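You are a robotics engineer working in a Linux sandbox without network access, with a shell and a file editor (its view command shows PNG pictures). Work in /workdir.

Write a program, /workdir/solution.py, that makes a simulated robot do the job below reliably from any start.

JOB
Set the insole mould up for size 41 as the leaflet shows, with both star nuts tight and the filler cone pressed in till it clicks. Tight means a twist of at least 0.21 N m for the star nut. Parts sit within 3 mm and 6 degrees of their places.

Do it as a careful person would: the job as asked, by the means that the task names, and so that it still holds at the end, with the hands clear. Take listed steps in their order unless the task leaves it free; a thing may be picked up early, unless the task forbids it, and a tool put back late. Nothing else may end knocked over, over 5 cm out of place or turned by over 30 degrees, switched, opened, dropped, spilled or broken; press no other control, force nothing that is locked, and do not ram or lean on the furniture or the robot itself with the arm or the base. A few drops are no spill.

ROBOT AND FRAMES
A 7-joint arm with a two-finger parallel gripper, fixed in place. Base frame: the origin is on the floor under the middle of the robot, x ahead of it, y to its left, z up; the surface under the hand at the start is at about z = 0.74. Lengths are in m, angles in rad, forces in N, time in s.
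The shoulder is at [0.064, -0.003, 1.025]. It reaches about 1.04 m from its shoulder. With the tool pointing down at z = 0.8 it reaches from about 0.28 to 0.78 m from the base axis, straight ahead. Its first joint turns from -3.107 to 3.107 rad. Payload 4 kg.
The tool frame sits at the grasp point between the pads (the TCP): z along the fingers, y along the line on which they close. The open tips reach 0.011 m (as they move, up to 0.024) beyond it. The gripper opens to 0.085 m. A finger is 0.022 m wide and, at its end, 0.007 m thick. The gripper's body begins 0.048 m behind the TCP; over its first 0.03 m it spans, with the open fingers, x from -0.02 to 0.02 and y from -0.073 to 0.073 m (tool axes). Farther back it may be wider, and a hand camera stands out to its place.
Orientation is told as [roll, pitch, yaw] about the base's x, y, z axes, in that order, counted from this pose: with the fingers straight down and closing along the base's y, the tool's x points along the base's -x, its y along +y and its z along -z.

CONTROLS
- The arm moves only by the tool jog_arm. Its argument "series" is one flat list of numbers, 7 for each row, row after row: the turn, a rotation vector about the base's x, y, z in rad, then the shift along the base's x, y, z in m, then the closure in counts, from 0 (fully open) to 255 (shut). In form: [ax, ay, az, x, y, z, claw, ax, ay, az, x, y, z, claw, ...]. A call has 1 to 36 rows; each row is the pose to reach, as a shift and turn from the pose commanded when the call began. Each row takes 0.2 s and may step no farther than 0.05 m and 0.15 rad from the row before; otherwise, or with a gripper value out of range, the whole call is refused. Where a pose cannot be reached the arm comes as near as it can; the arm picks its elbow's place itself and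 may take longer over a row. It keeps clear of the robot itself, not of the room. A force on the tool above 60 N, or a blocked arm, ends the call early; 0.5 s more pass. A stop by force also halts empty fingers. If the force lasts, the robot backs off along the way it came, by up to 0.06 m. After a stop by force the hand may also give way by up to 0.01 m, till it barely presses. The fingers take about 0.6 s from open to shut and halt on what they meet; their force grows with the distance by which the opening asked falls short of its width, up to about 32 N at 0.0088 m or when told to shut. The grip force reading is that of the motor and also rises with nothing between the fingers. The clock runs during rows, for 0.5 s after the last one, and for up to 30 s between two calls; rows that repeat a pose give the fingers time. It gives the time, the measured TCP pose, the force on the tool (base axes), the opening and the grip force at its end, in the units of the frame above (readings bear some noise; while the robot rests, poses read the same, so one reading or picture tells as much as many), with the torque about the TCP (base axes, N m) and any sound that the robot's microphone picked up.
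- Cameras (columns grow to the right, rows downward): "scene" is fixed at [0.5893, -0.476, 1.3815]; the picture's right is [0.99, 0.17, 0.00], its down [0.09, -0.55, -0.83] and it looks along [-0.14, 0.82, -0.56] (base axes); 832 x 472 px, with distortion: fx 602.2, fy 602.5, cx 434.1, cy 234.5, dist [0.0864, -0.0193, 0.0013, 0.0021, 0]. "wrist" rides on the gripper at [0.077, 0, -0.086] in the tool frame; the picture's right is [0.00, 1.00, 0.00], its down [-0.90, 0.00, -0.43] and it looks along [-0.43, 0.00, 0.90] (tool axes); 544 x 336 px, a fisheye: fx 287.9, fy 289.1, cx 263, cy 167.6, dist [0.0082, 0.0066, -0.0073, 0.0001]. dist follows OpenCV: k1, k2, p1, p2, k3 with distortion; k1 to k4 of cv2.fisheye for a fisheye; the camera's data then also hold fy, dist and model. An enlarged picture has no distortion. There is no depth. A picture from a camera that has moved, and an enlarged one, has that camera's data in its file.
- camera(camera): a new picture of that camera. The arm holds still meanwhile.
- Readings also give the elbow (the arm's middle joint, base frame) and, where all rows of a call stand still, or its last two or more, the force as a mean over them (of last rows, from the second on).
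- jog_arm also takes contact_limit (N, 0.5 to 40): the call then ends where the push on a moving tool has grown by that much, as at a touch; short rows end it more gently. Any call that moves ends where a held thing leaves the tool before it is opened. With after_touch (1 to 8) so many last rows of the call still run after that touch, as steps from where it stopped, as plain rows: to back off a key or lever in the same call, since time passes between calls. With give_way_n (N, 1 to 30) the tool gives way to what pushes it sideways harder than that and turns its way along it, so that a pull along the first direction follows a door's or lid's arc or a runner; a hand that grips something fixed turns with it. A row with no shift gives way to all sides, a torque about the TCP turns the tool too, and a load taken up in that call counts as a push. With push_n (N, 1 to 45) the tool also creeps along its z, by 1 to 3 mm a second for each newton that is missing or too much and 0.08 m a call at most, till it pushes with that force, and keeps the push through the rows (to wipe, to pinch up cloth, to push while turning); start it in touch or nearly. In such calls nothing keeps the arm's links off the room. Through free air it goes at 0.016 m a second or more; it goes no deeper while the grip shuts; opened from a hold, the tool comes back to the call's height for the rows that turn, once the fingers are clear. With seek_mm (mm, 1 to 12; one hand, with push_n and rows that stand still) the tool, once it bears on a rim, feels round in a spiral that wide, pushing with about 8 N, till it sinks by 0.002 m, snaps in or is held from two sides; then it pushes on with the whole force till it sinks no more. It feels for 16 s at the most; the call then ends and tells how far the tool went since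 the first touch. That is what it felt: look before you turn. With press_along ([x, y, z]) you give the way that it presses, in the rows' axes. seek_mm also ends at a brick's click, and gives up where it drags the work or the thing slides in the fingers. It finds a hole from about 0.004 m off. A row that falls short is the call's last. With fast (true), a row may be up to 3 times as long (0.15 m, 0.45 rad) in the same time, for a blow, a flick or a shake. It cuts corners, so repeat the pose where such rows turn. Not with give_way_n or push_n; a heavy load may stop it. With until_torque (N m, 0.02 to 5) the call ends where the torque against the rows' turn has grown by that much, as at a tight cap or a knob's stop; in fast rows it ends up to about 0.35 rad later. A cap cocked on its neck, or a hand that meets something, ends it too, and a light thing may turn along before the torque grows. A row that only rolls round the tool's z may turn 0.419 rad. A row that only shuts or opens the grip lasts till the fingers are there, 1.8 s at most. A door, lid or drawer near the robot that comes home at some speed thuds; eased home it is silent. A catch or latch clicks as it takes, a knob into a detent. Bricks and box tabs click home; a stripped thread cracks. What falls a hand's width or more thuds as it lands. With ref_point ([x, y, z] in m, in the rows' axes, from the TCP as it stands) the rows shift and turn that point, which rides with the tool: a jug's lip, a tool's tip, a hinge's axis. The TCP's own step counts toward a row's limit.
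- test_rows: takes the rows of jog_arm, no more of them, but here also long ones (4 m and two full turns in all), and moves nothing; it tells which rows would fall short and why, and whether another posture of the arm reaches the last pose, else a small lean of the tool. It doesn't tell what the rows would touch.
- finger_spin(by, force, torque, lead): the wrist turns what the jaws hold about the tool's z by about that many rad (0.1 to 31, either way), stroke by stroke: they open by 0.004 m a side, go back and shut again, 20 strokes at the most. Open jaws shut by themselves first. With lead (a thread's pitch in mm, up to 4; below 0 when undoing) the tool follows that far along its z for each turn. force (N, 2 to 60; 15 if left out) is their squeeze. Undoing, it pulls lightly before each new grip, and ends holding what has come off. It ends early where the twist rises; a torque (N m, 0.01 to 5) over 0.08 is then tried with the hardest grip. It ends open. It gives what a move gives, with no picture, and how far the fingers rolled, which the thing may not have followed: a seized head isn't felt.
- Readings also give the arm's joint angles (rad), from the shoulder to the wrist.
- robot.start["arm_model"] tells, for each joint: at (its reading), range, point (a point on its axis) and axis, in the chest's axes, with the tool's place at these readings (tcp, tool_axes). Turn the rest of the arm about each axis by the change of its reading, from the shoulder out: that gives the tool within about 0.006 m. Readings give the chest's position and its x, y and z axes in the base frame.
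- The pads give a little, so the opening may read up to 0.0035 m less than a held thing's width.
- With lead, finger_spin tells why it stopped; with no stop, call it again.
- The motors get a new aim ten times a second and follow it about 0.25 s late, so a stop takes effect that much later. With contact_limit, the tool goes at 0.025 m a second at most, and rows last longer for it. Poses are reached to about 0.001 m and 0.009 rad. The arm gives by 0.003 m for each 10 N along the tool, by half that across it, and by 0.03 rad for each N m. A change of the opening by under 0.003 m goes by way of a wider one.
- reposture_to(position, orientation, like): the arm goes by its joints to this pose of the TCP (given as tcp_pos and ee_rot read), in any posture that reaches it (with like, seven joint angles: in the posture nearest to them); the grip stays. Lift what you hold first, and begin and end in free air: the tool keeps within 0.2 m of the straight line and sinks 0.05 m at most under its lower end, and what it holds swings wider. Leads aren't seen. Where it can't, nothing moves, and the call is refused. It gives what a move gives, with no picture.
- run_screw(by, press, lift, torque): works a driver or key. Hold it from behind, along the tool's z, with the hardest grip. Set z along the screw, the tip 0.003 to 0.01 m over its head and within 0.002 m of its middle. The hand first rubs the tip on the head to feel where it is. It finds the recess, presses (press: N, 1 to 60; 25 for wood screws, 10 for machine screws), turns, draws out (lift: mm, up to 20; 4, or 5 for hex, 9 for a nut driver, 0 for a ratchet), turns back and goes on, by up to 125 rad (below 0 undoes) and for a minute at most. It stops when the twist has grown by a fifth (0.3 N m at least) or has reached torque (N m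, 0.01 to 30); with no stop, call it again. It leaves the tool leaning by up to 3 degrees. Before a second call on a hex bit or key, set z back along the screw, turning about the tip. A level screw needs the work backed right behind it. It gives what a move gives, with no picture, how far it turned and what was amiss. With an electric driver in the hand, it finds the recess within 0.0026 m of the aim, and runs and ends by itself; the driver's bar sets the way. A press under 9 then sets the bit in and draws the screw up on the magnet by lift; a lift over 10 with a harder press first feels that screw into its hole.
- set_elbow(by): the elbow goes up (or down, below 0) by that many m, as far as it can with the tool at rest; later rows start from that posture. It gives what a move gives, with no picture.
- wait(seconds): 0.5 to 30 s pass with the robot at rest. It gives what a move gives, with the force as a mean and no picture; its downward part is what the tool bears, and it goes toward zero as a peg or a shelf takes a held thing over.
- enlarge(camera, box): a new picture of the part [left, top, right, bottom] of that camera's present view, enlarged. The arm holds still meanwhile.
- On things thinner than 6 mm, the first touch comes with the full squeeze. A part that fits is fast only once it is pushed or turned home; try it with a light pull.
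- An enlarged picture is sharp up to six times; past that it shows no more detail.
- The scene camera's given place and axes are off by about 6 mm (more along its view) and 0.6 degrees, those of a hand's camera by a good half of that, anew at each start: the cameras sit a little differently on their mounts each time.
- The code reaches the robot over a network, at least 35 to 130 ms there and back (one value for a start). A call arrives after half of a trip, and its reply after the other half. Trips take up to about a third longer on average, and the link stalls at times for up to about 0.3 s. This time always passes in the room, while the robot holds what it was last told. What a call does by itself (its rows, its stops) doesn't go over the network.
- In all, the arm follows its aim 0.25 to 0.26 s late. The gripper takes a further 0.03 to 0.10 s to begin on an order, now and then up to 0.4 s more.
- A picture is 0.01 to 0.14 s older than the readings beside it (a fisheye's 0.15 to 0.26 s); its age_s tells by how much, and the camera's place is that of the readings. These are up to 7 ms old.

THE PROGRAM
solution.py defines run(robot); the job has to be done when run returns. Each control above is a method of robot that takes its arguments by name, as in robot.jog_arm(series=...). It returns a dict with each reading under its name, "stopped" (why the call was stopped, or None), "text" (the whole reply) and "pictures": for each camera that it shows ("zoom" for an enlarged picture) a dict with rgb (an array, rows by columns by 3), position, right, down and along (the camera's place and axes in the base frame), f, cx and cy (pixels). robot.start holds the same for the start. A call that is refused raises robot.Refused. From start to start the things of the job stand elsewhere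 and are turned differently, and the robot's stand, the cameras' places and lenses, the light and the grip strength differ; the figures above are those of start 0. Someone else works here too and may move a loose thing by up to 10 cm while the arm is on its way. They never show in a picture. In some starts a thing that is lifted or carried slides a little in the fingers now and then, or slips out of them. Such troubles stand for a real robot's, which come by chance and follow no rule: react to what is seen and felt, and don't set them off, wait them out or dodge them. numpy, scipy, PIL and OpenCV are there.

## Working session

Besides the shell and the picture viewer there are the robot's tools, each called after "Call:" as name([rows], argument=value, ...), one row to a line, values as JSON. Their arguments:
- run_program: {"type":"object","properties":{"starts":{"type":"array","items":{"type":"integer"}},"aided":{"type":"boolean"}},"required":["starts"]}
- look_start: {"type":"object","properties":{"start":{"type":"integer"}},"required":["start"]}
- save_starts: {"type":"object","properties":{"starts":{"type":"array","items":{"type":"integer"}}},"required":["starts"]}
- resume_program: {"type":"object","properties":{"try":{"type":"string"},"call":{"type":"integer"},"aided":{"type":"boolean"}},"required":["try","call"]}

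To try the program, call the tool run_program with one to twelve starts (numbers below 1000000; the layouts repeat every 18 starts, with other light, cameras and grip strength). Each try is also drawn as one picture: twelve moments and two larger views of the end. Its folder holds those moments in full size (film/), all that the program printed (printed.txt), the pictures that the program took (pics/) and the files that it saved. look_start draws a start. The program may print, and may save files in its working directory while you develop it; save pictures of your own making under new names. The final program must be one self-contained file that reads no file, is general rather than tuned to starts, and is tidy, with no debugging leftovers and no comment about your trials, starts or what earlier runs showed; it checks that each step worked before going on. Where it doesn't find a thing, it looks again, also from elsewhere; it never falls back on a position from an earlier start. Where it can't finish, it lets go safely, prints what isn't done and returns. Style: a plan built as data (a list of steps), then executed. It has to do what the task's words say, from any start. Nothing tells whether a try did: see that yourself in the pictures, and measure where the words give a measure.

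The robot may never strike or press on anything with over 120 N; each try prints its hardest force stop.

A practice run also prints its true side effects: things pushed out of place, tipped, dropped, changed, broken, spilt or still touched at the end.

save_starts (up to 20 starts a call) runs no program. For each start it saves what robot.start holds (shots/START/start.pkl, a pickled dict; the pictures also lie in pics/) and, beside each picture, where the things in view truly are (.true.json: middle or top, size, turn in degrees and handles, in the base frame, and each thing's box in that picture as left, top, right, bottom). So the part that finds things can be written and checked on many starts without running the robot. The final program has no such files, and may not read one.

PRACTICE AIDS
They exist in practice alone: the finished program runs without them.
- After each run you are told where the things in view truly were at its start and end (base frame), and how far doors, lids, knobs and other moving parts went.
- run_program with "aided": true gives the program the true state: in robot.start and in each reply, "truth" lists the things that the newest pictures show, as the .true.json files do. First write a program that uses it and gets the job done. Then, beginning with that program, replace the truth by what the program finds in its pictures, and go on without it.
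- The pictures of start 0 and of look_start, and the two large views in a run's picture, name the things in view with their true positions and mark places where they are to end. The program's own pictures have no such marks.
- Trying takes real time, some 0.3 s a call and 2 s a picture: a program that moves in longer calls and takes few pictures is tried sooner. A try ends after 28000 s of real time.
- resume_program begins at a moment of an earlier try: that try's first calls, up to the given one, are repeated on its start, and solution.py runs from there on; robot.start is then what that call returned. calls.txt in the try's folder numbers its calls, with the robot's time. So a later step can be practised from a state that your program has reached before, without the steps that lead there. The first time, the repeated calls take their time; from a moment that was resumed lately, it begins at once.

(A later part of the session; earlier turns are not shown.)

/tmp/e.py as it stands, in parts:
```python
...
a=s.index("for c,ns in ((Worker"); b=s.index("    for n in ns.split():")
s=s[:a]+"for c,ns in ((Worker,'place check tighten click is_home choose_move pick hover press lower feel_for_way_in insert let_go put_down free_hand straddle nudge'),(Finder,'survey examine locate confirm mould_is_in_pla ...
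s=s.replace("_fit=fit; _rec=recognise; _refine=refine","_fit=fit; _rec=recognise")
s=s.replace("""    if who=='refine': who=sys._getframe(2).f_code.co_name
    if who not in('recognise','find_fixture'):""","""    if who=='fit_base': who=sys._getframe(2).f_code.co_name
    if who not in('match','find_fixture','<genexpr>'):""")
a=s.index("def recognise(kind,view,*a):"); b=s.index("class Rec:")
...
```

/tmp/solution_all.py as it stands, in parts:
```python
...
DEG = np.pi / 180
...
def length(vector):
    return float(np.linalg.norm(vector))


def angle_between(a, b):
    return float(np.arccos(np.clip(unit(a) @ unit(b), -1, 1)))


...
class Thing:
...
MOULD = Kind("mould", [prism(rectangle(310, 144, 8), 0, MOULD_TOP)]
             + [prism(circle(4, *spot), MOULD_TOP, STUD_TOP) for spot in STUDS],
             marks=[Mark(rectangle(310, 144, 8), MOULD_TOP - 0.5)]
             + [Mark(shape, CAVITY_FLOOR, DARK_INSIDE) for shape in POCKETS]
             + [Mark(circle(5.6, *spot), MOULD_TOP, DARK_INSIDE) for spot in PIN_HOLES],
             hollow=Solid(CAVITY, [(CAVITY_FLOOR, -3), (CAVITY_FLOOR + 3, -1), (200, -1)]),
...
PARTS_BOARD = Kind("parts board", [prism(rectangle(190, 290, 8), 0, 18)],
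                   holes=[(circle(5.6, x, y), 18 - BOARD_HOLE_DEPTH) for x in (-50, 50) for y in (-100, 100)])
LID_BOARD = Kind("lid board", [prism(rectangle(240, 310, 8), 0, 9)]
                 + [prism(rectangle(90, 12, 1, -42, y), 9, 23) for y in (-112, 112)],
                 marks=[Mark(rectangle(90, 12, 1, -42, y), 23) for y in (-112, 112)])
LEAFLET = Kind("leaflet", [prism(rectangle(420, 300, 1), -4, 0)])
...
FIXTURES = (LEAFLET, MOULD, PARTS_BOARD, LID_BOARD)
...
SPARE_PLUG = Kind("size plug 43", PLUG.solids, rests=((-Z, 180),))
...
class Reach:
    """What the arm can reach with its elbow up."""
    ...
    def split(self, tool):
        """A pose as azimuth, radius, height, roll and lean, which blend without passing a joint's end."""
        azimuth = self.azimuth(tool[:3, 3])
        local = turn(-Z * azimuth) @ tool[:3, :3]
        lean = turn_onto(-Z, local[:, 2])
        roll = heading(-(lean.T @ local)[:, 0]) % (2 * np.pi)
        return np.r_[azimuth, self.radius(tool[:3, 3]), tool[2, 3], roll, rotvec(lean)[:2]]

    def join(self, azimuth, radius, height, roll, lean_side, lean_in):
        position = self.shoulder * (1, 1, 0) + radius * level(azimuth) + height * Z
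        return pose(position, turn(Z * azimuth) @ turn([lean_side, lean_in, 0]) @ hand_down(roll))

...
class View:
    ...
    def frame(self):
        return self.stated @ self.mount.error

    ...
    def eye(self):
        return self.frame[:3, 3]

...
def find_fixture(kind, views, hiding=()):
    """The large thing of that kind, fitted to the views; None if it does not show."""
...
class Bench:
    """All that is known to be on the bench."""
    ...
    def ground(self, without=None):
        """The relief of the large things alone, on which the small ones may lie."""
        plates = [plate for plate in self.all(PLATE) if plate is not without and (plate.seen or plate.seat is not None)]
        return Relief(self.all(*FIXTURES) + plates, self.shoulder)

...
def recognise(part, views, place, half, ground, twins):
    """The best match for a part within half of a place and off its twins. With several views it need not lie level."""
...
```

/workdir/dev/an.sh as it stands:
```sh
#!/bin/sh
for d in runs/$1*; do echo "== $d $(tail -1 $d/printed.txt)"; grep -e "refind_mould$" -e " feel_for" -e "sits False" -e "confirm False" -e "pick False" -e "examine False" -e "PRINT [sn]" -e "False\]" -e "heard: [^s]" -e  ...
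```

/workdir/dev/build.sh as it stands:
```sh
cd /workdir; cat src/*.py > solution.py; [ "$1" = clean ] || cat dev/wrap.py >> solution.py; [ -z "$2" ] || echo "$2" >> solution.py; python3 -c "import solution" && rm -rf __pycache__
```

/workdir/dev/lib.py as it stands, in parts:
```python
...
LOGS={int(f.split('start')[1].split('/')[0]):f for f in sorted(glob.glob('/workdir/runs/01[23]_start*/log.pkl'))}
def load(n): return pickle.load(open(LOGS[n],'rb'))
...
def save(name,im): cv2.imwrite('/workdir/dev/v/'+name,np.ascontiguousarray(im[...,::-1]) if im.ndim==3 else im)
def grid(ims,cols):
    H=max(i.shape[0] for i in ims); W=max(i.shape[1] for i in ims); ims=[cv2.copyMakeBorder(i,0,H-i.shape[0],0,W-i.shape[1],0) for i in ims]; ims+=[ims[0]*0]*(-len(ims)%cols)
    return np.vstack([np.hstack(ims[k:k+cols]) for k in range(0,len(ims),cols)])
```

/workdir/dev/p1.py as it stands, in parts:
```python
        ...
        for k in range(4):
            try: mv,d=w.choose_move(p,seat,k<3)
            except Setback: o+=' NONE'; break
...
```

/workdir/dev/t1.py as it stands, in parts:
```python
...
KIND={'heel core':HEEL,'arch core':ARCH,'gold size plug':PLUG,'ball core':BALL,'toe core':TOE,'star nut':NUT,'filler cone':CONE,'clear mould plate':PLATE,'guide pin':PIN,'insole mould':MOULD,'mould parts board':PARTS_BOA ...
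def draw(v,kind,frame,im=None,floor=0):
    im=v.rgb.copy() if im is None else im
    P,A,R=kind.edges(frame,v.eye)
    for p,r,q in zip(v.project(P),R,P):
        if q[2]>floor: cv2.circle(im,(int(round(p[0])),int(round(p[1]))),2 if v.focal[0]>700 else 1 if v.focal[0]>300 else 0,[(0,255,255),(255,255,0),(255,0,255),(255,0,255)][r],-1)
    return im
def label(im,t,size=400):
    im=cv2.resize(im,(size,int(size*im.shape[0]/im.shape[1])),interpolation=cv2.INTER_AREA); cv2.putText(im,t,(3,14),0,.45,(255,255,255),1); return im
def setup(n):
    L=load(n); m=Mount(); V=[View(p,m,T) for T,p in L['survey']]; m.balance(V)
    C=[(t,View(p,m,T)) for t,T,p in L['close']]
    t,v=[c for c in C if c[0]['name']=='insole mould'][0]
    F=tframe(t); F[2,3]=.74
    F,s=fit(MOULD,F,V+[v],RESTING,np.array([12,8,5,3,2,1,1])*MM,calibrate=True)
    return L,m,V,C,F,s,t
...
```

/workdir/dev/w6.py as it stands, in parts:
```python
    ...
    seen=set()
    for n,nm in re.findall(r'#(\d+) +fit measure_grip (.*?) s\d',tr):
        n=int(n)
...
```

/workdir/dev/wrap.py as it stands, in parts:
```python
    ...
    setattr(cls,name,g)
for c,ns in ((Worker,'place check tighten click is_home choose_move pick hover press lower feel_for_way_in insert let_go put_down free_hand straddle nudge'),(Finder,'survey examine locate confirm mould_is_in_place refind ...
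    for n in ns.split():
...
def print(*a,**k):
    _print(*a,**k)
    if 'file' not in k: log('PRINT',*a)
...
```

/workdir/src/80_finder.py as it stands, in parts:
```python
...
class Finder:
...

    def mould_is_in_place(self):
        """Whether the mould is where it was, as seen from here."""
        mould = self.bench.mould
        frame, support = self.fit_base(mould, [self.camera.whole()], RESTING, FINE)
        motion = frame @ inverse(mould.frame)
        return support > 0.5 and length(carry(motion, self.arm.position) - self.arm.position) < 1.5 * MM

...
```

```bash
cd /workdir && cat > dev/p2.py <<'E'
exec(open('/workdir/dev/t1.py').read().split("if __name__")[0])
KIND['grey size plug']=SPARE_PLUG
_m=match; allm=[]
def match(*a):
    M=_m(*a); allm.append((M,a[-1])); return M
ims=[]
for n in ([int(a) for a in sys.argv[2:]] or LOGS):
    L,m,V,C,F,s,t=setup(n); S=pickle.load(open(f'shots/{n}/start.pkl','rb'))
    b=Bench(Reach(S).shoulder); b.things=[find_fixture(LEAFLET,V),Thing(MOULD,F)]
    for K in (PARTS_BOARD,LID_BOARD): b.things+=list(filter(None,[find_fixture(K,V,b.things)]))
    g=b.ground(); out=[]
    for t,v in C:
        K=KIND.get(t['name'])
        if K and sys.argv[1] in K.name and K not in FIXTURES:
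            allm.clear(); M=recognise(Thing(K,np.eye(4)),[v],np.array(t['centre'])+.005,.028,g,[]); e=length(M.frame[:3,3]-t['centre'])
            second=max([x.quality for x,_ in allm if length(x.frame[:3,3]-M.frame[:3,3])>.003],default=0)
            out.append(f'{K.name[:5]} q{M.quality:.2f}/{second:.2f} e{e*1e3:.0f}')
            if e>.003:
                for x,tr in sorted(allm,key=lambda x:-x[0].rank)[:4]: print('    ',n,K.name,'q%.2f'%x.quality,tr,(x.frame[:3,3]-t['centre'])*1e3,'t%.0f'%(angle_between(x.frame[:3,2],Z)/DEG))
                ims.append(label(draw(v,K,M.frame),f'{n} {M.quality:.2f}'))
    print(n,' | '.join(out),flush=True)
if ims: save('a.png',grid(ims[:12],4))
E
python3 dev/p2.py pin & python3 dev/p2.py nut > /tmp/nut.txt; wait; cat /tmp/nut.txt
```

```text
19 guide q0.69/0.41 e2
     24 guide pin q0.76 1.0 [-3.17  3.83  0.5 ] t0
     24 guide pin q0.58 1.0 [-4.78  6.4  13.5 ] t0
     24 guide pin q0.36 1.0 [  6.49 -10.37  -4.  ] t90
     24 guide pin q0.22 1.0 [15.27 11.11 -4.  ] t90
24 guide q0.76/0.58 e5
31 guide q0.73/0.39 e2
33 guide q0.74/0.37 e1
18 guide q0.76/0.58 e3
     20 guide pin q0.80 1.0 [-2.    3.27  0.5 ] t0
     20 guide pin q0.43 0.7 [-3.24  5.27 13.5 ] t0
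     20 guide pin q0.39 1.0 [  9.3  -10.18  -4.  ] t90
     20 guide pin q0.32 1.0 [12.68 -5.45 -4.  ] t90
20 guide q0.80/0.43 e4
21 guide q0.77/0.43 e2
     22 guide pin q0.77 1.0 [-2.37  2.15  0.5 ] t0
     22 guide pin q0.57 1.0 [-3.73  4.94 13.5 ] t0
     22 guide pin q0.41 1.0 [  8.58 -11.36  -4.  ] t90
     22 guide pin q0.22 0.7 [-1.69  1.44 -4.5 ] t0
22 guide q0.77/0.57 e3
     23 guide pin q0.74 1.0 [-3.06  1.27  0.5 ] t0
     23 guide pin q0.61 1.0 [-4.27  3.9  13.5 ] t0
     23 guide pin q0.40 1.0 [  7.28 -12.72  -4.  ] t90
     23 guide pin q0.38 1.0 [  6.06 -13.52  -4.  ] t90
23 guide q0.74/0.61 e3
     25 guide pin q0.77 1.0 [-1.58  2.98  0.5 ] t0
     25 guide pin q0.42 0.7 [-3.19  5.65 13.5 ] t0
     25 guide pin q0.40 1.0 [  7.97 -10.84  -4.  ] t90
     25 guide pin q0.39 1.0 [ 9.7  -9.56 -4.  ] t90
25 guide q0.77/0.42 e3
     26 guide pin q0.74 1.0 [-0.96  3.06  0.5 ] t0
     26 guide pin q0.41 0.7 [-1.49  5.76 13.5 ] t0
     26 guide pin q0.33 1.0 [14.2  -4.96 -4.  ] t90
     26 guide pin q0.25 0.7 [ 15.11  -4.64 -17.  ] t90
26 guide q0.74/0.41 e3
     27 guide pin q0.83 1.0 [-2.57  2.77  0.5 ] t0
     27 guide pin q0.43 0.7 [-3.73  4.79 13.5 ] t0
     27 guide pin q0.39 1.0 [  8.64 -10.7   -4.  ] t90
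     27 guide pin q0.24 0.7 [-1.9   1.87 -4.5 ] t0
27 guide q0.83/0.43 e4
     28 guide pin q0.79 1.0 [-0.66  3.83  0.5 ] t0
     28 guide pin q0.45 0.7 [-1.51  6.04 13.5 ] t0
     28 guide pin q0.40 1.0 [  9.45 -10.23  -4.  ] t90
     28 guide pin q0.32 1.0 [13.58 -5.29 -4.  ] t90
28 guide q0.79/0.45 e4
     32 guide pin q0.77 1.0 [0.24 3.31 0.5 ] t0
     32 guide pin q0.58 1.0 [-1.34  5.9  13.5 ] t0
     32 guide pin q0.23 1.0 [-22.69  11.13  -4.  ] t90
     32 guide pin q0.22 0.7 [ 0.78  2.45 -4.5 ] t0
32 guide q0.77/0.58 e3
     34 guide pin q0.69 1.0 [-1.77  3.33  0.5 ] t0
     34 guide pin q0.42 0.7 [-2.92  5.92 13.5 ] t0
     34 guide pin q0.38 1.0 [ 8.76 -9.99 -4.  ] t90
     34 guide pin q0.27 1.0 [14.39 11.67 -4.  ] t90
34 guide q0.69/0.42 e4
35 guide q0.64/0.36 e3
19 star  q0.89/0.26 e1 | star  q0.89/0.39 e2
     24 star nut q0.89 1.0 [-5.16  0.67  0.5 ] t0
     24 star nut q0.89 1.0 [-5.16  0.67  0.5 ] t0
     24 star nut q0.46 1.0 [-3.22  0.36  0.5 ] t180
     24 star nut q0.46 1.0 [-3.22  0.37  0.5 ] t180
     24 star nut q0.92 1.0 [-5.01  0.88  0.5 ] t0
     24 star nut q0.92 1.0 [-5.01  0.88  0.5 ] t0
     24 star nut q0.45 1.0 [-2.89  0.25  0.5 ] t180
     24 star nut q0.45 1.0 [-2.89  0.24  0.5 ] t180
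24 star  q0.89/0.22 e5 | star  q0.92/0.27 e5
31 star  q0.90/0.25 e2 | star  q0.90/0.26 e2
33 star  q0.92/0.24 e1 | star  q0.87/0.25 e1
18 star  q0.90/0.24 e1 | star  q0.92/0.44 e2
     20 star nut q0.91 1.0 [-2.71  1.18  0.5 ] t0
     20 star nut q0.91 1.0 [-2.71  1.18  0.5 ] t0
     20 star nut q0.49 1.0 [-0.7   0.99  0.5 ] t180
     20 star nut q0.49 1.0 [-0.71  0.99  0.5 ] t180
     20 star nut q0.90 1.0 [-2.59  2.57  0.5 ] t0
     20 star nut q0.90 1.0 [-2.59  2.57  0.5 ] t0
     20 star nut q0.52 1.0 [-1.07  1.48  0.5 ] t180
     20 star nut q0.51 1.0 [-0.86  1.73  0.5 ] t180
20 star  q0.91/0.41 e3 | star  q0.90/0.28 e4
21 star  q0.94/0.25 e1 | star  q0.93/0.26 e1
22 star  q0.87/0.42 e2 | star  q0.91/0.27 e2
     23 star nut q0.88 1.0 [-2.94  0.37  0.5 ] t0
     23 star nut q0.88 1.0 [-2.93  0.39  0.5 ] t0
     23 star nut q0.52 1.0 [-1.32 -0.8   0.5 ] t180
     23 star nut q0.51 1.0 [-1.29 -0.77  0.5 ] t180
23 star  q0.91/0.26 e3 | star  q0.88/0.26 e3
     25 star nut q0.88 1.0 [-3.09  1.48  0.5 ] t0
     25 star nut q0.88 1.0 [-3.09  1.48  0.5 ] t0
     25 star nut q0.48 0.7 [-4.34  2.34  6.5 ] t0
     25 star nut q0.47 0.7 [-4.34  2.34  6.5 ] t0
     25 star nut q0.91 1.0 [-2.31  1.89  0.5 ] t0
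     25 star nut q0.91 1.0 [-2.31  1.89  0.5 ] t0
     25 star nut q0.49 1.0 [-0.61  0.76  0.5 ] t180
     25 star nut q0.48 1.0 [-0.87  0.45  0.5 ] t180
25 star  q0.88/0.48 e3 | star  q0.91/0.27 e3
     26 star nut q0.87 1.0 [-2.66  1.58  0.5 ] t0
     26 star nut q0.87 1.0 [-2.66  1.58  0.5 ] t0
     26 star nut q0.41 1.0 [-0.98  0.83  0.5 ] t180
     26 star nut q0.41 1.0 [-1.    0.81  0.5 ] t180
     26 star nut q0.88 1.0 [-1.85  2.88  0.5 ] t0
     26 star nut q0.87 1.0 [-1.89  2.88  0.5 ] t0
     26 star nut q0.53 1.0 [-1.22  1.48  0.5 ] t180
     26 star nut q0.50 1.0 [-1.21  1.33  0.5 ] t180
26 star  q0.87/0.21 e3 | star  q0.88/0.28 e3
     27 star nut q0.93 1.0 [-3.13  0.66  0.5 ] t0
     27 star nut q0.93 1.0 [-3.13  0.66  0.5 ] t0
     27 star nut q0.46 1.0 [-1.13  0.51  0.5 ] t180
     27 star nut q0.45 1.0 [-1.1   0.63  0.5 ] t180
27 star  q0.93/0.27 e3 | star  q0.90/0.28 e3
     28 star nut q0.87 1.0 [-3.13  2.44  0.5 ] t0
     28 star nut q0.87 1.0 [-3.13  2.44  0.5 ] t0
     28 star nut q0.41 1.0 [-1.3   2.07  0.5 ] t180
     28 star nut q0.40 1.0 [-1.3   1.91  0.5 ] t180
     28 star nut q0.91 1.0 [-2.1   2.99  0.5 ] t0
     28 star nut q0.91 1.0 [-2.1   2.99  0.5 ] t0
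     28 star nut q0.49 1.0 [-0.53  2.12  0.5 ] t180
     28 star nut q0.49 1.0 [-0.55  2.12  0.5 ] t180
28 star  q0.87/0.23 e4 | star  q0.91/0.24 e4
     32 star nut q0.87 1.0 [-1.44  2.65  0.5 ] t0
     32 star nut q0.87 1.0 [-1.44  2.65  0.5 ] t0
     32 star nut q0.43 1.0 [0.71 2.12 0.5 ] t180
     32 star nut q0.43 1.0 [0.71 2.13 0.5 ] t180
32 star  q0.87/0.26 e3 | star  q0.92/0.30 e3
     34 star nut q0.89 1.0 [-2.12  2.48  0.5 ] t0
     34 star nut q0.89 1.0 [-2.12  2.48  0.5 ] t0
     34 star nut q0.48 1.0 [-0.41  1.64  0.5 ] t180
     34 star nut q0.48 1.0 [-0.43  1.65  0.5 ] t180
     34 star nut q0.88 1.0 [-2.32  2.86  0.5 ] t0
     34 star nut q0.88 1.0 [-2.32  2.86  0.5 ] t0
     34 star nut q0.52 1.0 [-1.52  1.35  0.5 ] t180
     34 star nut q0.52 1.0 [-1.42  1.63  0.5 ] t180
34 star  q0.89/0.27 e3 | star  q0.88/0.27 e4
35 star  q0.91/0.22 e3 | star  q0.85/0.23 e2
```

```bash
cd /workdir && sh dev/build.sh dev "ATTEMPTS=9; Dev.drops={'arch core':.6,'heel core':.5,'size plug 41':.7,'toe core':.6,'ball core':.6,'guide pin':2.5,'clear plate':.4,'star nut':1.7,'filler cone':.8}"
```

```text
(no output)
```

Call:
run_program(starts=[72,74,75,77,78,80,84,87,88,73], aided=true)

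```text
start 72: the program ran to its end; ended at 1663 s after 742 calls; force stops 0; side effects: none; picture: runs/022_start72/film.png
truly, at the start (base frame, m): insole mould middle [0.426, 0.403, 0.767], turned -72.0 degrees; heel core middle [0.686, 0.071, 0.747], turned 23.0 degrees; arch core middle [0.806, 0.274, 0.747], turned 42.0 degrees; gold size plug middle [0.607, 0.083, 0.765], turned -45.0 degrees; ball core middle [0.582, 0.207, 0.765], turned -45.0 degrees; toe core middle [0.706, 0.247, 0.765], turned -152.0 degrees; guide pin middle [0.674, 0.306, 0.767], turned 135.0 degrees; guide pin middle [0.745, 0.235, 0.767], turned 135.0 degrees; clear mould plate middle [0.164, 0.685, 0.783], turned 45.0 degrees; star nut middle [0.179, 0.544, 0.758], turned -87.0 degrees; star nut middle [0.592, 0.476, 0.749], turned -64.0 degrees; filler cone middle [0.805, 0.144, 0.764], turned 7.0 degrees; grey size plug middle [0.564, 0.126, 0.765], turned -45.0 degrees; mould parts board middle [0.639, 0.2, 0.749], turned -45.0 degrees; mould leaflet middle [0.655, 0.621, 0.873], turned -45.0 degrees
truly, at the end (base frame, m): insole mould middle [0.426, 0.403, 0.767], turned -72.0 degrees; heel core middle [0.395, 0.494, 0.761], turned 71.0 degrees; arch core middle [0.41, 0.44, 0.761], turned -72.0 degrees; gold size plug middle [0.427, 0.388, 0.761], turned -72.0 degrees; ball core middle [0.445, 0.347, 0.761], turned -72.0 degrees; toe core middle [0.465, 0.306, 0.761], turned -139.0 degrees; guide pin middle [0.336, 0.513, 0.776], turned -80.0 degrees; guide pin middle [0.419, 0.262, 0.776], turned 140.0 degrees; clear mould plate middle [0.425, 0.403, 0.789], turned -72.0 degrees; star nut middle [0.48, 0.421, 0.788], turned -92.0 degrees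; star nut middle [0.372, 0.385, 0.788], turned -151.0 degrees; filler cone middle [0.447, 0.323, 0.795], turned 8.0 degrees; grey size plug middle [0.564, 0.126, 0.765], turned -45.0 degrees; mould parts board middle [0.638, 0.2, 0.749], turned -45.0 degrees; mould leaflet middle [0.655, 0.621, 0.873], turned -45.0 degrees
setback: the heel core left the fingers
setback: the size plug 41 left the fingers
setback: the toe core left the fingers
setback: the ball core left the fingers
setback: the guide pin left the fingers
setback: the guide pin left the fingers
setback: the guide pin left the fingers
setback: the clear plate left the fingers
setback: the star nut left the fingers
setback: the star nut left the fingers
setback: the filler cone left the fingers
done: the mould is set up for size 41
t=1663 calls=742

start 74: the program ran to its end; ended at 1510 s after 670 calls; force stops 0; side effects: none; picture: runs/022_start74/film.png
truly, at the start (base frame, m): insole mould middle [0.481, 0.51, 0.767], turned -32.0 degrees; heel core middle [0.75, 0.168, 0.747], turned -8.0 degrees; arch core middle [0.636, 0.097, 0.747], turned 123.0 degrees; gold size plug middle [0.607, 0.154, 0.765], turned -45.0 degrees; ball core middle [0.582, 0.278, 0.765], turned -45.0 degrees; toe core middle [0.676, 0.156, 0.747], turned 17.0 degrees; guide pin middle [0.674, 0.377, 0.767], turned 135.0 degrees; guide pin middle [0.745, 0.306, 0.767], turned 135.0 degrees; clear mould plate middle [0.156, 0.725, 0.783], turned 45.0 degrees; star nut middle [0.197, 0.507, 0.749], turned 129.0 degrees; star nut middle [0.365, 0.351, 0.749], turned -103.0 degrees; filler cone middle [0.839, 0.246, 0.764], turned 52.0 degrees; grey size plug middle [0.564, 0.197, 0.765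], turned -45.0 degrees; mould parts board middle [0.639, 0.271, 0.749], turned -45.0 degrees
truly, at the end (base frame, m): insole mould middle [0.48, 0.51, 0.767], turned -32.0 degrees; heel core middle [0.399, 0.561, 0.761], turned -40.0 degrees; arch core middle [0.444, 0.529, 0.761], turned 148.0 degrees; gold size plug middle [0.491, 0.5, 0.761], turned -32.0 degrees; ball core middle [0.531, 0.48, 0.761], turned -32.0 degrees; toe core middle [0.572, 0.462, 0.761], turned 65.0 degrees; guide pin middle [0.342, 0.538, 0.776], turned 116.0 degrees; guide pin middle [0.566, 0.398, 0.776], turned 131.0 degrees; clear mould plate middle [0.48, 0.51, 0.789], turned -32.0 degrees; star nut middle [0.511, 0.559, 0.788], turned 69.0 degrees; star nut middle [0.45, 0.462, 0.788], turned 70.0 degrees; filler cone middle [0.549, 0.463, 0.795], turned 36.0 degrees; mould leaflet middle [0.704, 0.662, 0.873], turned -48.0 degrees; mould parts board middle [0.639, 0.271, 0.749], turned -45.0 degrees; grey size plug middle [0.564, 0.197, 0.765], turned -45.0 degrees; mould lid board middle [0.186, 0.695, 0.751], turned -45.0 degrees
setback: the size plug 41 left the fingers
setback: the toe core left the fingers
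setback: the guide pin left the fingers
setback: the guide pin left the fingers
setback: the guide pin left the fingers
setback: the star nut left the fingers
setback: the star nut left the fingers
setback: the filler cone left the fingers
done: the mould is set up for size 41
t=1510 calls=670

start 75: the program ran to its end; ended at 3049 s after 1322 calls; force stops 0; side effects: mould lid is still touched; picture: runs/022_start75/film.png
truly, at the start (base frame, m): insole mould middle [0.443, 0.536, 0.767], turned 137.0 degrees; heel core middle [0.76, 0.332, 0.765], turned -68.0 degrees; arch core middle [0.34, 0.34, 0.747], turned 153.0 degrees; gold size plug middle [0.566, 0.194, 0.765], turned -47.0 degrees; ball core middle [0.545, 0.318, 0.765], turned -47.0 degrees; toe core middle [0.293, 0.526, 0.747], turned 130.0 degrees; guide pin middle [0.641, 0.414, 0.767], turned 133.0 degrees; guide pin middle [0.709, 0.341, 0.767], turned 133.0 degrees; clear mould plate middle [0.171, 0.769, 0.783], turned 43.0 degrees; star nut middle [0.225, 0.606, 0.758], turned -109.0 degrees; star nut middle [0.269, 0.661, 0.758], turned 176.0 degrees; filler cone middle [0.75, 0.234, 0.764], turned -117.0 degrees; grey size plug middle [0.525, 0.238, 0.765], turned -47.0 degrees; mould parts board middle [0.602, 0.309, 0.749], turned -47.0 degrees
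truly, at the end (base frame, m): insole mould middle [0.443, 0.536, 0.767], turned 137.0 degrees; heel core middle [0.513, 0.47, 0.761], turned -126.0 degrees; arch core middle [0.475, 0.511, 0.761], turned -43.0 degrees; gold size plug middle [0.435, 0.548, 0.761], turned 137.0 degrees; ball core middle [0.399, 0.576, 0.761], turned -43.0 degrees; guide pin middle [0.381, 0.663, 0.777], turned 36.0 degrees; clear mould plate middle [0.327, 0.615, 0.803], turned 98.0 degrees; star nut middle [0.225, 0.606, 0.758], turned -109.0 degrees; star nut middle [0.261, 0.659, 0.759], turned 168.0 degrees; mould lid board middle [0.2, 0.738, 0.751], turned -47.0 degrees; mould leaflet middle [0.587, 0.774, 0.873], turned -51.0 degrees
setback: the arch core left the fingers
setback: the heel core left the fingers
setback: the size plug 41 left the fingers
setback: the ball core left the fingers
setback: the arm was stopped on its way
setback: the guide pin left the fingers
setback: the clear plate left the fingers
setback: the clear plate is not in sight
setback: the arm was stopped on its way
setback: the arm was stopped on its way
setback: the clear plate is not in sight
setback: the arm was stopped on its way
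setback: the clear plate is not in sight
setback: the clear plate is not in sight
setback: the arm was stopped on its way
step failed g clear plate
setback: the hand met something on its way
setback: the hand met something on its way
setback: the hand met something on its way
setback: the star nut is not in sight
setback: the star nut is not in sight
setback: the star nut is not in sight
setback: the star nut is not in sight
setback: the star nut is not in sight
setback: the hand met something on its way
step failed g star nut
~^^^^^^^^^^^^^^^^^^^^^^^^^^^
  File "solution.py", line 2059, in carry_out
    ok=_co(w,action,args)
  File "solution.py", line 1931, in carry_out
    action(worker, *arguments)
    ~~~~~~^^^^^^^^^^^^^^^^^^^^
  File "solution.py", line 1974, in g
    try: r=f(self,*a,**k)
           ~^^^^^^^^^^^^^
  File "solution.py", line 1848, in tighten
    self.straddle(nut.position - 2 * MM * Z, 44 * MM, 60 * DEG)
                  ^^^^^^^^^^^^
AttributeError: 'NoneType' object has no attribute 'position'

t=3049 calls=1322

start 77: the program ran to its end; ended at 3065 s after 1348 calls; force stops 0; side effects: none; picture: runs/022_start77/film.png
truly, at the start (base frame, m): insole mould middle [0.426, 0.469, 0.767], turned -45.0 degrees; heel core middle [0.441, 0.158, 0.747], turned 179.0 degrees; arch core middle [0.758, 0.174, 0.747], turned -153.0 degrees; gold size plug middle [0.571, 0.119, 0.765], turned -45.0 degrees; ball core middle [0.547, 0.243, 0.765], turned -45.0 degrees; toe core middle [0.524, 0.54, 0.747], turned 120.0 degrees; guide pin middle [0.639, 0.342, 0.767], turned 135.0 degrees; guide pin middle [0.709, 0.271, 0.767], turned 135.0 degrees; clear mould plate middle [0.149, 0.676, 0.783], turned 42.0 degrees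; star nut middle [0.33, 0.373, 0.749], turned 171.0 degrees; star nut middle [0.236, 0.432, 0.749], turned 32.0 degrees; filler cone middle [0.715, 0.346, 0.764], turned 10.0 degrees; mould lid board middle [0.177, 0.644, 0.751], turned -48.0 degrees
truly, at the end (base frame, m): insole mould middle [0.426, 0.469, 0.767], turned -45.0 degrees; heel core middle [0.359, 0.536, 0.761], turned -167.0 degrees; arch core middle [0.395, 0.495, 0.761], turned -45.0 degrees; gold size plug middle [0.434, 0.456, 0.761], turned -45.0 degrees; ball core middle [0.468, 0.428, 0.761], turned -45.0 degrees; toe core middle [0.505, 0.4, 0.761], turned 135.0 degrees; guide pin middle [0.298, 0.527, 0.776], turned 158.0 degrees; guide pin middle [0.484, 0.34, 0.776], turned 147.0 degrees; clear mould plate middle [0.426, 0.47, 0.789], turned -45.0 degrees; star nut middle [0.386, 0.428, 0.788], turned 176.0 degrees; star nut middle [0.467, 0.509, 0.788], turned 14.0 degrees; filler cone middle [0.715, 0.346, 0.764], turned 10.0 degrees; mould parts board middle [0.603, 0.235, 0.749], turned -45.0 degrees; grey size plug middle [0.529, 0.161, 0.765], turned -45.0 degrees; mould leaflet middle [0.57, 0.709, 0.873], turned -51.0 degrees; mould lid board middle [0.177, 0.644, 0.751], turned -48.0 degrees
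setback: the arch core left the fingers
setback: the size plug 41 left the fingers
setback: the toe core left the fingers
setback: the ball core left the fingers
setback: the guide pin left the fingers
setback: the guide pin left the fingers
setback: the guide pin left the fingers
setback: the hand met something on its way
setback: the arm was stopped on its way
setback: the star nut left the fingers
setback: the star nut left the fingers
setback: the star nut is not in sight
setback: the star nut does not come to sit in its place
setback: the star nut is not in sight
setback: the star nut is not in sight
setback: the star nut is not in sight
setback: the star nut is not in sight
setback: the star nut is not in sight
step failed g star nut
~^^^^^^^^^^^^^^^^^^^^^^^^^^^
  File "solution.py", line 2059, in carry_out
    ok=_co(w,action,args)
  File "solution.py", line 1931, in carry_out
    action(worker, *arguments)
    ~~~~~~^^^^^^^^^^^^^^^^^^^^
  File "solution.py", line 1974, in g
    try: r=f(self,*a,**k)
           ~^^^^^^^^^^^^^
  File "solution.py", line 1848, in tighten
    self.straddle(nut.position - 2 * MM * Z, 44 * MM, 60 * DEG)
                  ^^^^^^^^^^^^
AttributeError: 'NoneType' object has no attribute 'position'

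t=3065 calls=1348

start 78: the program ran to its end; ended at 1536 s after 690 calls; force stops 0; side effects: none; picture: runs/022_start78/film.png
truly, at the start (base frame, m): insole mould middle [0.422, 0.46, 0.767], turned -56.0 degrees; heel core middle [0.339, 0.27, 0.747], turned -115.0 degrees; arch core middle [0.621, 0.37, 0.75], turned 132.0 degrees; gold size plug middle [0.536, 0.083, 0.765], turned -45.0 degrees; ball core middle [0.511, 0.207, 0.765], turned -45.0 degrees; toe core middle [0.236, 0.359, 0.747], turned 56.0 degrees; guide pin middle [0.603, 0.306, 0.767], turned 135.0 degrees; guide pin middle [0.674, 0.235, 0.767], turned 135.0 degrees; clear mould plate middle [0.115, 0.679, 0.783], turned 43.0 degrees; star nut middle [0.295, 0.636, 0.758], turned 26.0 degrees; star nut middle [0.152, 0.567, 0.758], turned 126.0 degrees; filler cone middle [0.458, 0.085, 0.764], turned -51.0 degrees; grey size plug middle [0.494, 0.126, 0.765], turned -45.0 degrees; mould parts board middle [0.568, 0.2, 0.749], turned -45.0 degrees; mould leaflet middle [0.576, 0.627, 0.873], turned -48.0 degrees
truly, at the end (base frame, m): insole mould middle [0.422, 0.46, 0.767], turned -56.0 degrees; heel core middle [0.368, 0.539, 0.761], turned -156.0 degrees; arch core middle [0.396, 0.491, 0.761], turned -56.0 degrees; gold size plug middle [0.427, 0.447, 0.761], turned -56.0 degrees; ball core middle [0.456, 0.411, 0.761], turned 124.0 degrees; toe core middle [0.486, 0.378, 0.761], turned 59.0 degrees; guide pin middle [0.35, 0.535, 0.764], turned -167.0 degrees; guide pin middle [0.455, 0.323, 0.776], turned 139.0 degrees; clear mould plate middle [0.421, 0.461, 0.789], turned -55.0 degrees; star nut middle [0.375, 0.428, 0.788], turned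 -75.0 degrees; star nut middle [0.469, 0.492, 0.788], turned 101.0 degrees; filler cone middle [0.465, 0.39, 0.795], turned -47.0 degrees; mould leaflet middle [0.576, 0.627, 0.873], turned -48.0 degrees; mould parts board middle [0.568, 0.2, 0.749], turned -45.0 degrees; grey size plug middle [0.494, 0.126, 0.765], turned -45.0 degrees
setback: the arch core left the fingers
setback: the arch core left the fingers
setback: the size plug 41 left the fingers
setback: the ball core left the fingers
setback: the guide pin left the fingers
setback: the guide pin left the fingers
setback: there is no way to grip the guide pin
setback: there is no way to grip the guide pin
setback: there is no way to grip the guide pin
setback: there is no way to grip the guide pin
setback: there is no way to grip the guide pin
setback: there is no way to grip the guide pin
setback: there is no way to grip the guide pin
step failed g guide pin
setback: there is no way to grip the guide pin
setback: there is no way to grip the guide pin
setback: there is no way to grip the guide pin
setback: there is no way to grip the guide pin
setback: there is no way to grip the guide pin
setback: there is no way to grip the guide pin
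setback: there is no way to grip the guide pin
setback: there is no way to grip the guide pin
setback: there is no way to grip the guide pin
step failed g arch core
setback: the clear plate left the fingers
setback: the star nut left the fingers
setback: the star nut left the fingers
done: the mould is set up for size 41
t=1536 calls=690

start 80: the program ran to its end; ended at 2399 s after 1356 calls; force stops 0; side effects: mould knob0 is still touched; picture: runs/022_start80/film.png
truly, at the start (base frame, m): insole mould middle [0.517, 0.353, 0.767], turned -24.0 degrees; heel core middle [0.775, 0.002, 0.747], turned 137.0 degrees; arch core middle [0.5, 0.01, 0.747], turned 143.0 degrees; gold size plug middle [0.642, -0.023, 0.765], turned -45.0 degrees; ball core middle [0.617, 0.101, 0.765], turned -45.0 degrees; toe core middle [0.617, -0.086, 0.747], turned -49.0 degrees; guide pin middle [0.709, 0.2, 0.767], turned 135.0 degrees; guide pin middle [0.78, 0.129, 0.767], turned 135.0 degrees; clear mould plate middle [0.199, 0.575, 0.783], turned 45.0 degrees; star nut middle [0.412, 0.213, 0.749], turned 116.0 degrees; star nut middle [0.319, 0.541, 0.758], turned -127.0 degrees; filler cone middle [0.432, 0.128, 0.764], turned 151.0 degrees; grey size plug middle [0.6, 0.02, 0.765], turned -45.0 degrees; mould parts board middle [0.674, 0.094, 0.749], turned -45.0 degrees
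truly, at the end (base frame, m): insole mould middle [0.517, 0.353, 0.767], turned -24.0 degrees; heel core middle [0.429, 0.391, 0.761], turned 96.0 degrees; arch core middle [0.479, 0.366, 0.761], turned -24.0 degrees; gold size plug middle [0.528, 0.345, 0.761], turned -24.0 degrees; ball core middle [0.571, 0.33, 0.761], turned -24.0 degrees; toe core middle [0.615, 0.317, 0.761], turned -42.0 degrees; guide pin middle [0.449, 0.373, 0.764], turned 153.0 degrees; guide pin middle [0.617, 0.254, 0.777], turned -79.0 degrees; clear mould plate middle [0.516, 0.354, 0.789], turned -24.0 degrees; star nut middle [0.494, 0.302, 0.812], turned 36.0 degrees; star nut middle [0.319, 0.541, 0.758], turned -127.0 degrees; filler cone middle [0.432, 0.128, 0.764], turned 151.0 degrees; mould parts board middle [0.674, 0.094, 0.749], turned -45.0 degrees; grey size plug middle [0.6, 0.02, 0.765], turned -45.0 degrees; mould leaflet middle [0.703, 0.516, 0.873], turned -42.0 degrees; mould lid board middle [0.228, 0.546, 0.751], turned -45.0 degrees
setback: the arch core left the fingers
setback: the size plug 41 left the fingers
setback: the toe core left the fingers
setback: the guide pin left the fingers
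setback: there is no way to grip the guide pin
setback: there is no way to grip the guide pin
setback: there is no way to grip the guide pin
setback: there is no way to grip the guide pin
setback: there is no way to grip the guide pin
setback: there is no way to grip the guide pin
setback: there is no way to grip the guide pin
setback: there is no way to grip the guide pin
step failed g guide pin
setback: the guide pin left the fingers
setback: the guide pin does not come to sit in its place
setback: the guide pin does not come to sit in its place
setback: the guide pin does not come to sit in its place
setback: there is no way to grip the guide pin
setback: there is no way to grip the guide pin
setback: there is no way to grip the guide pin
setback: there is no way to grip the guide pin
setback: there is no way to grip the guide pin
setback: there is no way to grip the guide pin
setback: there is no way to grip the guide pin
setback: there is no way to grip the guide pin
setback: there is no way to grip the guide pin
step failed g arch core
setback: the star nut left the fingers
setback: the star nut left the fingers
  return _methods._mean(a, axis=axis, dtype=dtype,
  ret = ret.dtype.type(ret / rcount)
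, points, across, roles, span)
                            ~~~~~~~~~~~^^^^^^^^^^^^^^^^^^^^^^^^^^^^^^^^^^^^^^^^^
  File "solution.py", line 831, in edge_search
    profile = view.sample(view.tones(max(0.8 * np.median(stride), 0.6 * softness)), line_pixels)
  File "solution.py", line 715, in sample
    values = cv2.remap(image, grid, None, cv2.INTER_LINEAR)
cv2.error: OpenCV(4.12.0) /io/opencv/modules/imgproc/src/imgwarp.cpp:1703: error: (-215:Assertion failed) !_map1.empty() in function 'remap'


t=2398 calls=1356

start 84: the program ran to its end; ended at 4745 s after 2317 calls; force stops 0; side effects: none; picture: runs/022_start84/film.png
truly, at the start (base frame, m): insole mould middle [0.467, 0.359, 0.767], turned -45.0 degrees; heel core middle [0.356, 0.283, 0.747], turned -73.0 degrees; arch core middle [0.755, 0.183, 0.765], turned -36.0 degrees; gold size plug middle [0.593, 0.002, 0.765], turned -44.0 degrees; ball core middle [0.566, 0.125, 0.765], turned -44.0 degrees; toe core middle [0.777, 0.095, 0.747], turned -49.0 degrees; guide pin middle [0.655, 0.226, 0.767], turned 136.0 degrees; guide pin middle [0.727, 0.157, 0.767], turned 136.0 degrees; clear mould plate middle [0.16, 0.623, 0.783], turned 35.0 degrees; star nut middle [0.453, 0.551, 0.749], turned -92.0 degrees; star nut middle [0.585, 0.436, 0.749], turned 143.0 degrees; filler cone middle [0.698, -0.038, 0.764], turned -97.0 degrees; mould lid board middle [0.184, 0.588, 0.751], turned -55.0 degrees
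truly, at the end (base frame, m): insole mould middle [0.467, 0.359, 0.767], turned -45.0 degrees; heel core middle [0.399, 0.427, 0.761], turned -17.0 degrees; arch core middle [0.436, 0.386, 0.761], turned -45.0 degrees; gold size plug middle [0.548, 0.2, 0.747], turned -53.0 degrees; ball core middle [0.51, 0.318, 0.761], turned -45.0 degrees; toe core middle [0.546, 0.291, 0.761], turned 152.0 degrees; guide pin middle [0.339, 0.418, 0.777], turned 155.0 degrees; guide pin middle [0.525, 0.231, 0.776], turned 138.0 degrees; clear mould plate middle [0.43, 0.426, 0.813], turned -31.0 degrees; star nut middle [0.453, 0.551, 0.749], turned -92.0 degrees; star nut middle [0.585, 0.436, 0.749], turned 143.0 degrees; filler cone middle [0.698, -0.038, 0.764], turned -97.0 degrees
setback: the heel core left the fingers
setback: the size plug 41 left the fingers
setback: there is no way to grip the size plug 41
setback: there is no way to grip the size plug 41
setback: there is no way to grip the size plug 41
setback: there is no way to grip the size plug 41
setback: there is no way to grip the size plug 41
setback: there is no way to grip the size plug 41
setback: there is no way to grip the size plug 41
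setback: there is no way to grip the size plug 41
step failed g size plug 41
setback: the toe core left the fingers
setback: the guide pin left the fingers
setback: the guide pin left the fingers
setback: the guide pin does not come to sit in its place
setback: the guide pin does not come to sit in its place
setback: the guide pin does not come to sit in its place
setback: there is no way to grip the size plug 41
setback: there is no way to grip the size plug 41
setback: there is no way to grip the size plug 41
setback: there is no way to grip the size plug 41
setback: there is no way to grip the size plug 41
setback: there is no way to grip the size plug 41
setback: there is no way to grip the size plug 41
setback: there is no way to grip the size plug 41
setback: there is no way to grip the size plug 41
step failed g arch core
setback: the clear plate left the fingers
setback: the arm was stopped on its way
setback: the arm was stopped on its way
setback: the clear plate is not in sight
setback: the arm was stopped on its way
setback: the arm was stopped on its way
setback: the arm was stopped on its way
setback: the clear plate is not in sight
setback: the arm was stopped on its way
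step failed g clear plate
not done: lay the clear plate on; set the first star nut on its stud; tighten the first star nut; set the second star nut on its stud; tighten the second star nut; set the filler cone in the plate; press the filler cone till it clicks
t=4745 calls=2317

start 87: the program ran to its end; ended at 4610 s after 2878 calls; force stops 0; side effects: none; picture: runs/022_start87/film.png
truly, at the start (base frame, m): insole mould middle [0.387, 0.459, 0.767], turned 59.0 degrees; heel core middle [0.436, 0.178, 0.754], turned -46.0 degrees; arch core middle [0.527, 0.076, 0.751], turned 12.0 degrees; gold size plug middle [0.571, 0.119, 0.765], turned -45.0 degrees; ball core middle [0.547, 0.243, 0.765], turned -45.0 degrees; toe core middle [0.706, 0.151, 0.747], turned 66.0 degrees; guide pin middle [0.639, 0.342, 0.767], turned 135.0 degrees; guide pin middle [0.709, 0.271, 0.767], turned 135.0 degrees; clear mould plate middle [0.176, 0.683, 0.783], turned 48.0 degrees; star nut middle [0.341, 0.699, 0.758], turned -53.0 degrees; star nut middle [0.17, 0.498, 0.758], turned -61.0 degrees; filler cone middle [0.483, 0.321, 0.764], turned -152.0 degrees; mould lid board middle [0.207, 0.655, 0.751], turned -42.0 degrees
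truly, at the end (base frame, m): insole mould middle [0.387, 0.459, 0.767], turned 59.0 degrees; heel core middle [0.478, 0.322, 0.747], turned 72.0 degrees; arch core middle [0.369, 0.423, 0.761], turned -121.0 degrees; gold size plug middle [0.397, 0.469, 0.761], turned 59.0 degrees; ball core middle [0.417, 0.509, 0.761], turned -122.0 degrees; toe core middle [0.436, 0.551, 0.761], turned 129.0 degrees; guide pin middle [0.536, 0.4, 0.745], turned 180.0 degrees; guide pin middle [0.709, 0.271, 0.767], turned 135.0 degrees; clear mould plate middle [0.176, 0.683, 0.783], turned 48.0 degrees; star nut middle [0.341, 0.699, 0.758], turned -53.0 degrees; star nut middle [0.17, 0.498, 0.758], turned -61.0 degrees; filler cone middle [0.473, 0.394, 0.755], turned -173.0 degrees; mould parts board middle [0.603, 0.235, 0.749], turned -45.0 degrees; grey size plug middle [0.529, 0.161, 0.765], turned -45.0 degrees; mould leaflet middle [0.62, 0.663, 0.873], turned -49.0 degrees
setback: the arch core left the fingers
setback: the heel core left the fingers
setback: there is no way to grip the heel core
setback: there is no way to grip the heel core
setback: there is no way to grip the heel core
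setback: there is no way to grip the heel core
setback: there is no way to grip the heel core
setback: there is no way to grip the heel core
setback: there is no way to grip the heel core
setback: there is no way to grip the heel core
step failed g heel core
setback: the size plug 41 left the fingers
setback: the toe core left the fingers
setback: the ball core left the fingers
setback: the guide pin left the fingers
setback: the guide pin left the fingers
setback: the guide pin left the fingers
setback: the hand met something on its way
setback: the hand met something on its way
setback: the hand met something on its way
setback: the guide pin does not come to sit in its place
setback: the guide pin does not come to sit in its place
setback: the guide pin does not come to sit in its place
step failed g guide pin
setback: the guide pin does not come to sit in its place
setback: the guide pin does not come to sit in its place
setback: the guide pin does not come to sit in its place
setback: the guide pin does not come to sit in its place
setback: the guide pin does not come to sit in its place
setback: the guide pin does not come to sit in its place
setback: the guide pin does not come to sit in its place
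setback: the guide pin does not come to sit in its place
setback: the guide pin does not come to sit in its place
step failed g guide pin
not done: put in the second guide pin; check the cores and pins; lay the clear plate on; set the first star nut on its stud; tighten the first star nut; set the second star nut on its stud; tighten the second star nut; set the filler cone in the plate; press the filler cone till it clicks
t=4610 calls=2878

start 88: the program ran to its end; ended at 5212 s after 2626 calls; force stops 0; side effects: none; picture: runs/022_start88/film.png
truly, at the start (base frame, m): insole mould middle [0.471, 0.425, 0.767], turned -42.0 degrees; heel core middle [0.783, 0.173, 0.747], turned 66.0 degrees; arch core middle [0.757, 0.324, 0.747], turned 169.0 degrees; gold size plug middle [0.607, 0.083, 0.765], turned -45.0 degrees; ball core middle [0.582, 0.207, 0.765], turned -45.0 degrees; toe core middle [0.486, 0.222, 0.747], turned 122.0 degrees; guide pin middle [0.674, 0.306, 0.767], turned 135.0 degrees; guide pin middle [0.745, 0.235, 0.767], turned 135.0 degrees; clear mould plate middle [0.183, 0.667, 0.783], turned 49.0 degrees; star nut middle [0.386, 0.272, 0.749], turned -36.0 degrees; star nut middle [0.308, 0.403, 0.749], turned 164.0 degrees; filler cone middle [0.577, 0.493, 0.764], turned 47.0 degrees; mould lid board middle [0.215, 0.64, 0.751], turned -41.0 degrees
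truly, at the end (base frame, m): 
setback: the arch core left the fingers
setback: there is no way to grip the arch core
setback: there is no way to grip the arch core
setback: the arch core is not in sight
setback: the arch core is not in sight
setback: the arch core is not in sight
setback: there is no way to grip the arch core
setback: the arch core is not in sight
setback: there is no way to grip the arch core
step failed g arch core
setback: the size plug 41 left the fingers
setback: the toe core left the fingers
setback: the guide pin left the fingers
setback: the guide pin left the fingers
setback: the arch core is not in sight
setback: the arch core is not in sight
setback: there is no way to grip the arch core
setback: there is no way to grip the arch core
setback: there is no way to grip the arch core
setback: the arch core is not in sight
setback: there is no way to grip the arch core
setback: the arch core is not in sight
setback: there is no way to grip the arch core
step failed g arch core
setback: the clear plate left the fingers
setback: the arm was stopped on its way
setback: the star nut left the fingers
setback: the star nut does not come to sit in its place
setback: the star nut does not come to sit in its place
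setback: the star nut is not in sight
setback: the star nut is not in sight
setback: the star nut is not in sight
setback: the star nut is not in sight
setback: the star nut is not in sight
setback: the star nut is not in sight
step failed g star nut
not done: set the first star nut on its stud; tighten the first star nut; set the second star nut on its stud; tighten the second star nut; set the filler cone in the plate; press the filler cone till it clicks
t=5212 calls=2626

start 73: the program ran to its end; ended at 2243 s after 1200 calls; force stops 0; side effects: none; picture: runs/022_start73/film.png
truly, at the start (base frame, m): insole mould middle [0.4, 0.369, 0.767], turned -137.0 degrees; heel core middle [0.577, 0.365, 0.747], turned 63.0 degrees; arch core middle [0.681, 0.103, 0.747], turned -70.0 degrees; gold size plug middle [0.528, 0.074, 0.765], turned -45.0 degrees; ball core middle [0.502, 0.198, 0.765], turned -45.0 degrees; toe core middle [0.702, 0.209, 0.765], turned 8.0 degrees; guide pin middle [0.594, 0.297, 0.767], turned 135.0 degrees; guide pin middle [0.665, 0.227, 0.767], turned 135.0 degrees; clear mould plate middle [0.055, 0.728, 0.768], turned -44.0 degrees; star nut middle [0.266, 0.525, 0.749], turned 26.0 degrees; star nut middle [0.189, 0.419, 0.749], turned -125.0 degrees; filler cone middle [0.655, 0.368, 0.755], turned -56.0 degrees; mould lid board middle [0.147, 0.635, 0.751], turned -45.0 degrees
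truly, at the end (base frame, m): insole mould middle [0.4, 0.369, 0.767], turned -137.0 degrees; heel core middle [0.47, 0.434, 0.761], turned 95.0 degrees; arch core middle [0.427, 0.399, 0.761], turned -138.0 degrees; gold size plug middle [0.387, 0.362, 0.761], turned -138.0 degrees; ball core middle [0.357, 0.328, 0.761], turned 43.0 degrees; toe core middle [0.328, 0.293, 0.761], turned -82.0 degrees; guide pin middle [0.269, 0.316, 0.776], turned 121.0 degrees; guide pin middle [0.463, 0.495, 0.776], turned 130.0 degrees; clear mould plate middle [0.4, 0.368, 0.789], turned -137.0 degrees; star nut middle [0.361, 0.411, 0.788], turned 26.0 degrees; star nut middle [0.438, 0.327, 0.788], turned -159.0 degrees; filler cone middle [0.336, 0.314, 0.795], turned -34.0 degrees; grey size plug middle [0.485, 0.116, 0.765], turned -45.0 degrees; mould parts board middle [0.559, 0.191, 0.749], turned -45.0 degrees; mould leaflet middle [0.629, 0.593, 0.873], turned -34.0 degrees; mould lid board middle [0.147, 0.635, 0.751], turned -45.0 degrees
setback: the size plug 41 left the fingers
setback: the toe core left the fingers
setback: the ball core has slid too far in the fingers
setback: the guide pin left the fingers
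setback: the guide pin left the fingers
setback: the guide pin does not come to sit in its place
setback: the guide pin left the fingers
setback: the guide pin does not come to sit in its place
setback: the star nut left the fingers
setback: the filler cone left the fingers
done: the mould is set up for size 41
t=2243 calls=1200
```

```bash
cd /workdir && cat > dev/tr.sh <<'E'
#!/bin/sh
# tr.sh run from to : condensed trace
grep -v -e "is_home" -e " confirm " -e "-> confirm True" -e " mould_is_in_place" -e "-> mould_is_in_place True" -e "  choose_move" -e "^ *[0-9]* #[0-9]* *pick " -e "  lower " -e "> lower" -e "  press " -e "  hover " -e "-> hover" -e " sits .* \.$" -e "-> sits True" -e "examine" -e "let_go" -e "-> pick True" -e "fit measure_grip" -e settle -e "locate" -e "free_hand" -e "  insert" -e "the force on the tool changed" -e "fit hover" runs/$1*/trace.txt | sed -e 's/; the commanded po[^[]*/ /' -e 's/  */ /g' | awk -v a="$2" -v b="$3" '{n=substr($2,2)+0; if ($2 !~ /^#/ || (n>=a && n<=b)) print}' | cut -d' ' -f2- | cut -c1-170
E
grep -n "PRINT" runs/022_start87/trace.txt | grep -v "no way" | head -16 | cut -c1-100; grep -n "PRINT" runs/022_start77/trace.txt | sed -n 5,14p | cut -c1-100
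```

```text
96: 154 #88 PRINT setback: the arch core left the fingers
202: 293 #169 PRINT setback: the heel core left the fingers
293: 393 #220 PRINT step FAILED
307: 409 #230 PRINT setback: the size plug 41 left the fingers
359: 469 #266 PRINT setback: the toe core left the fingers
446: 549 #321 PRINT setback: the ball core left the fingers
501: 614 #363 PRINT setback: the guide pin left the fingers
527: 664 #394 PRINT setback: the guide pin left the fingers
549: 694 #413 PRINT setback: the guide pin left the fingers
571: 732 #435 PRINT setback: the hand met something on its way
588: 752 #447 PRINT setback: the hand met something on its way
605: 773 #460 PRINT setback: the hand met something on its way
828:1163 #701 PRINT setback: the guide pin does not come to sit in its place
1043:1512 #919 PRINT setback: the guide pin does not come to sit in its place
1262:1868 #1138 PRINT setback: the guide pin does not come to sit in its place
1264:1868 #1138 PRINT step FAILED
348: 478 #290 PRINT setback: the guide pin left the fingers
414: 585 #356 PRINT setback: the guide pin left the fingers
468: 795 #444 PRINT setback: the guide pin left the fingers
556:1095 #570 PRINT setback: the hand met something on its way
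766:1722 #828 PRINT setback: the arm was stopped on its way
866:2049 #908 PRINT setback: the star nut left the fingers
887:2087 #928 PRINT setback: the star nut left the fingers
940:2210 #981 PRINT setback: the star nut is not in sight
1111:2446 #1103 PRINT setback: the star nut does not come to sit in its place
1163:2570 #1153 PRINT setback: the star nut is not in sight
```

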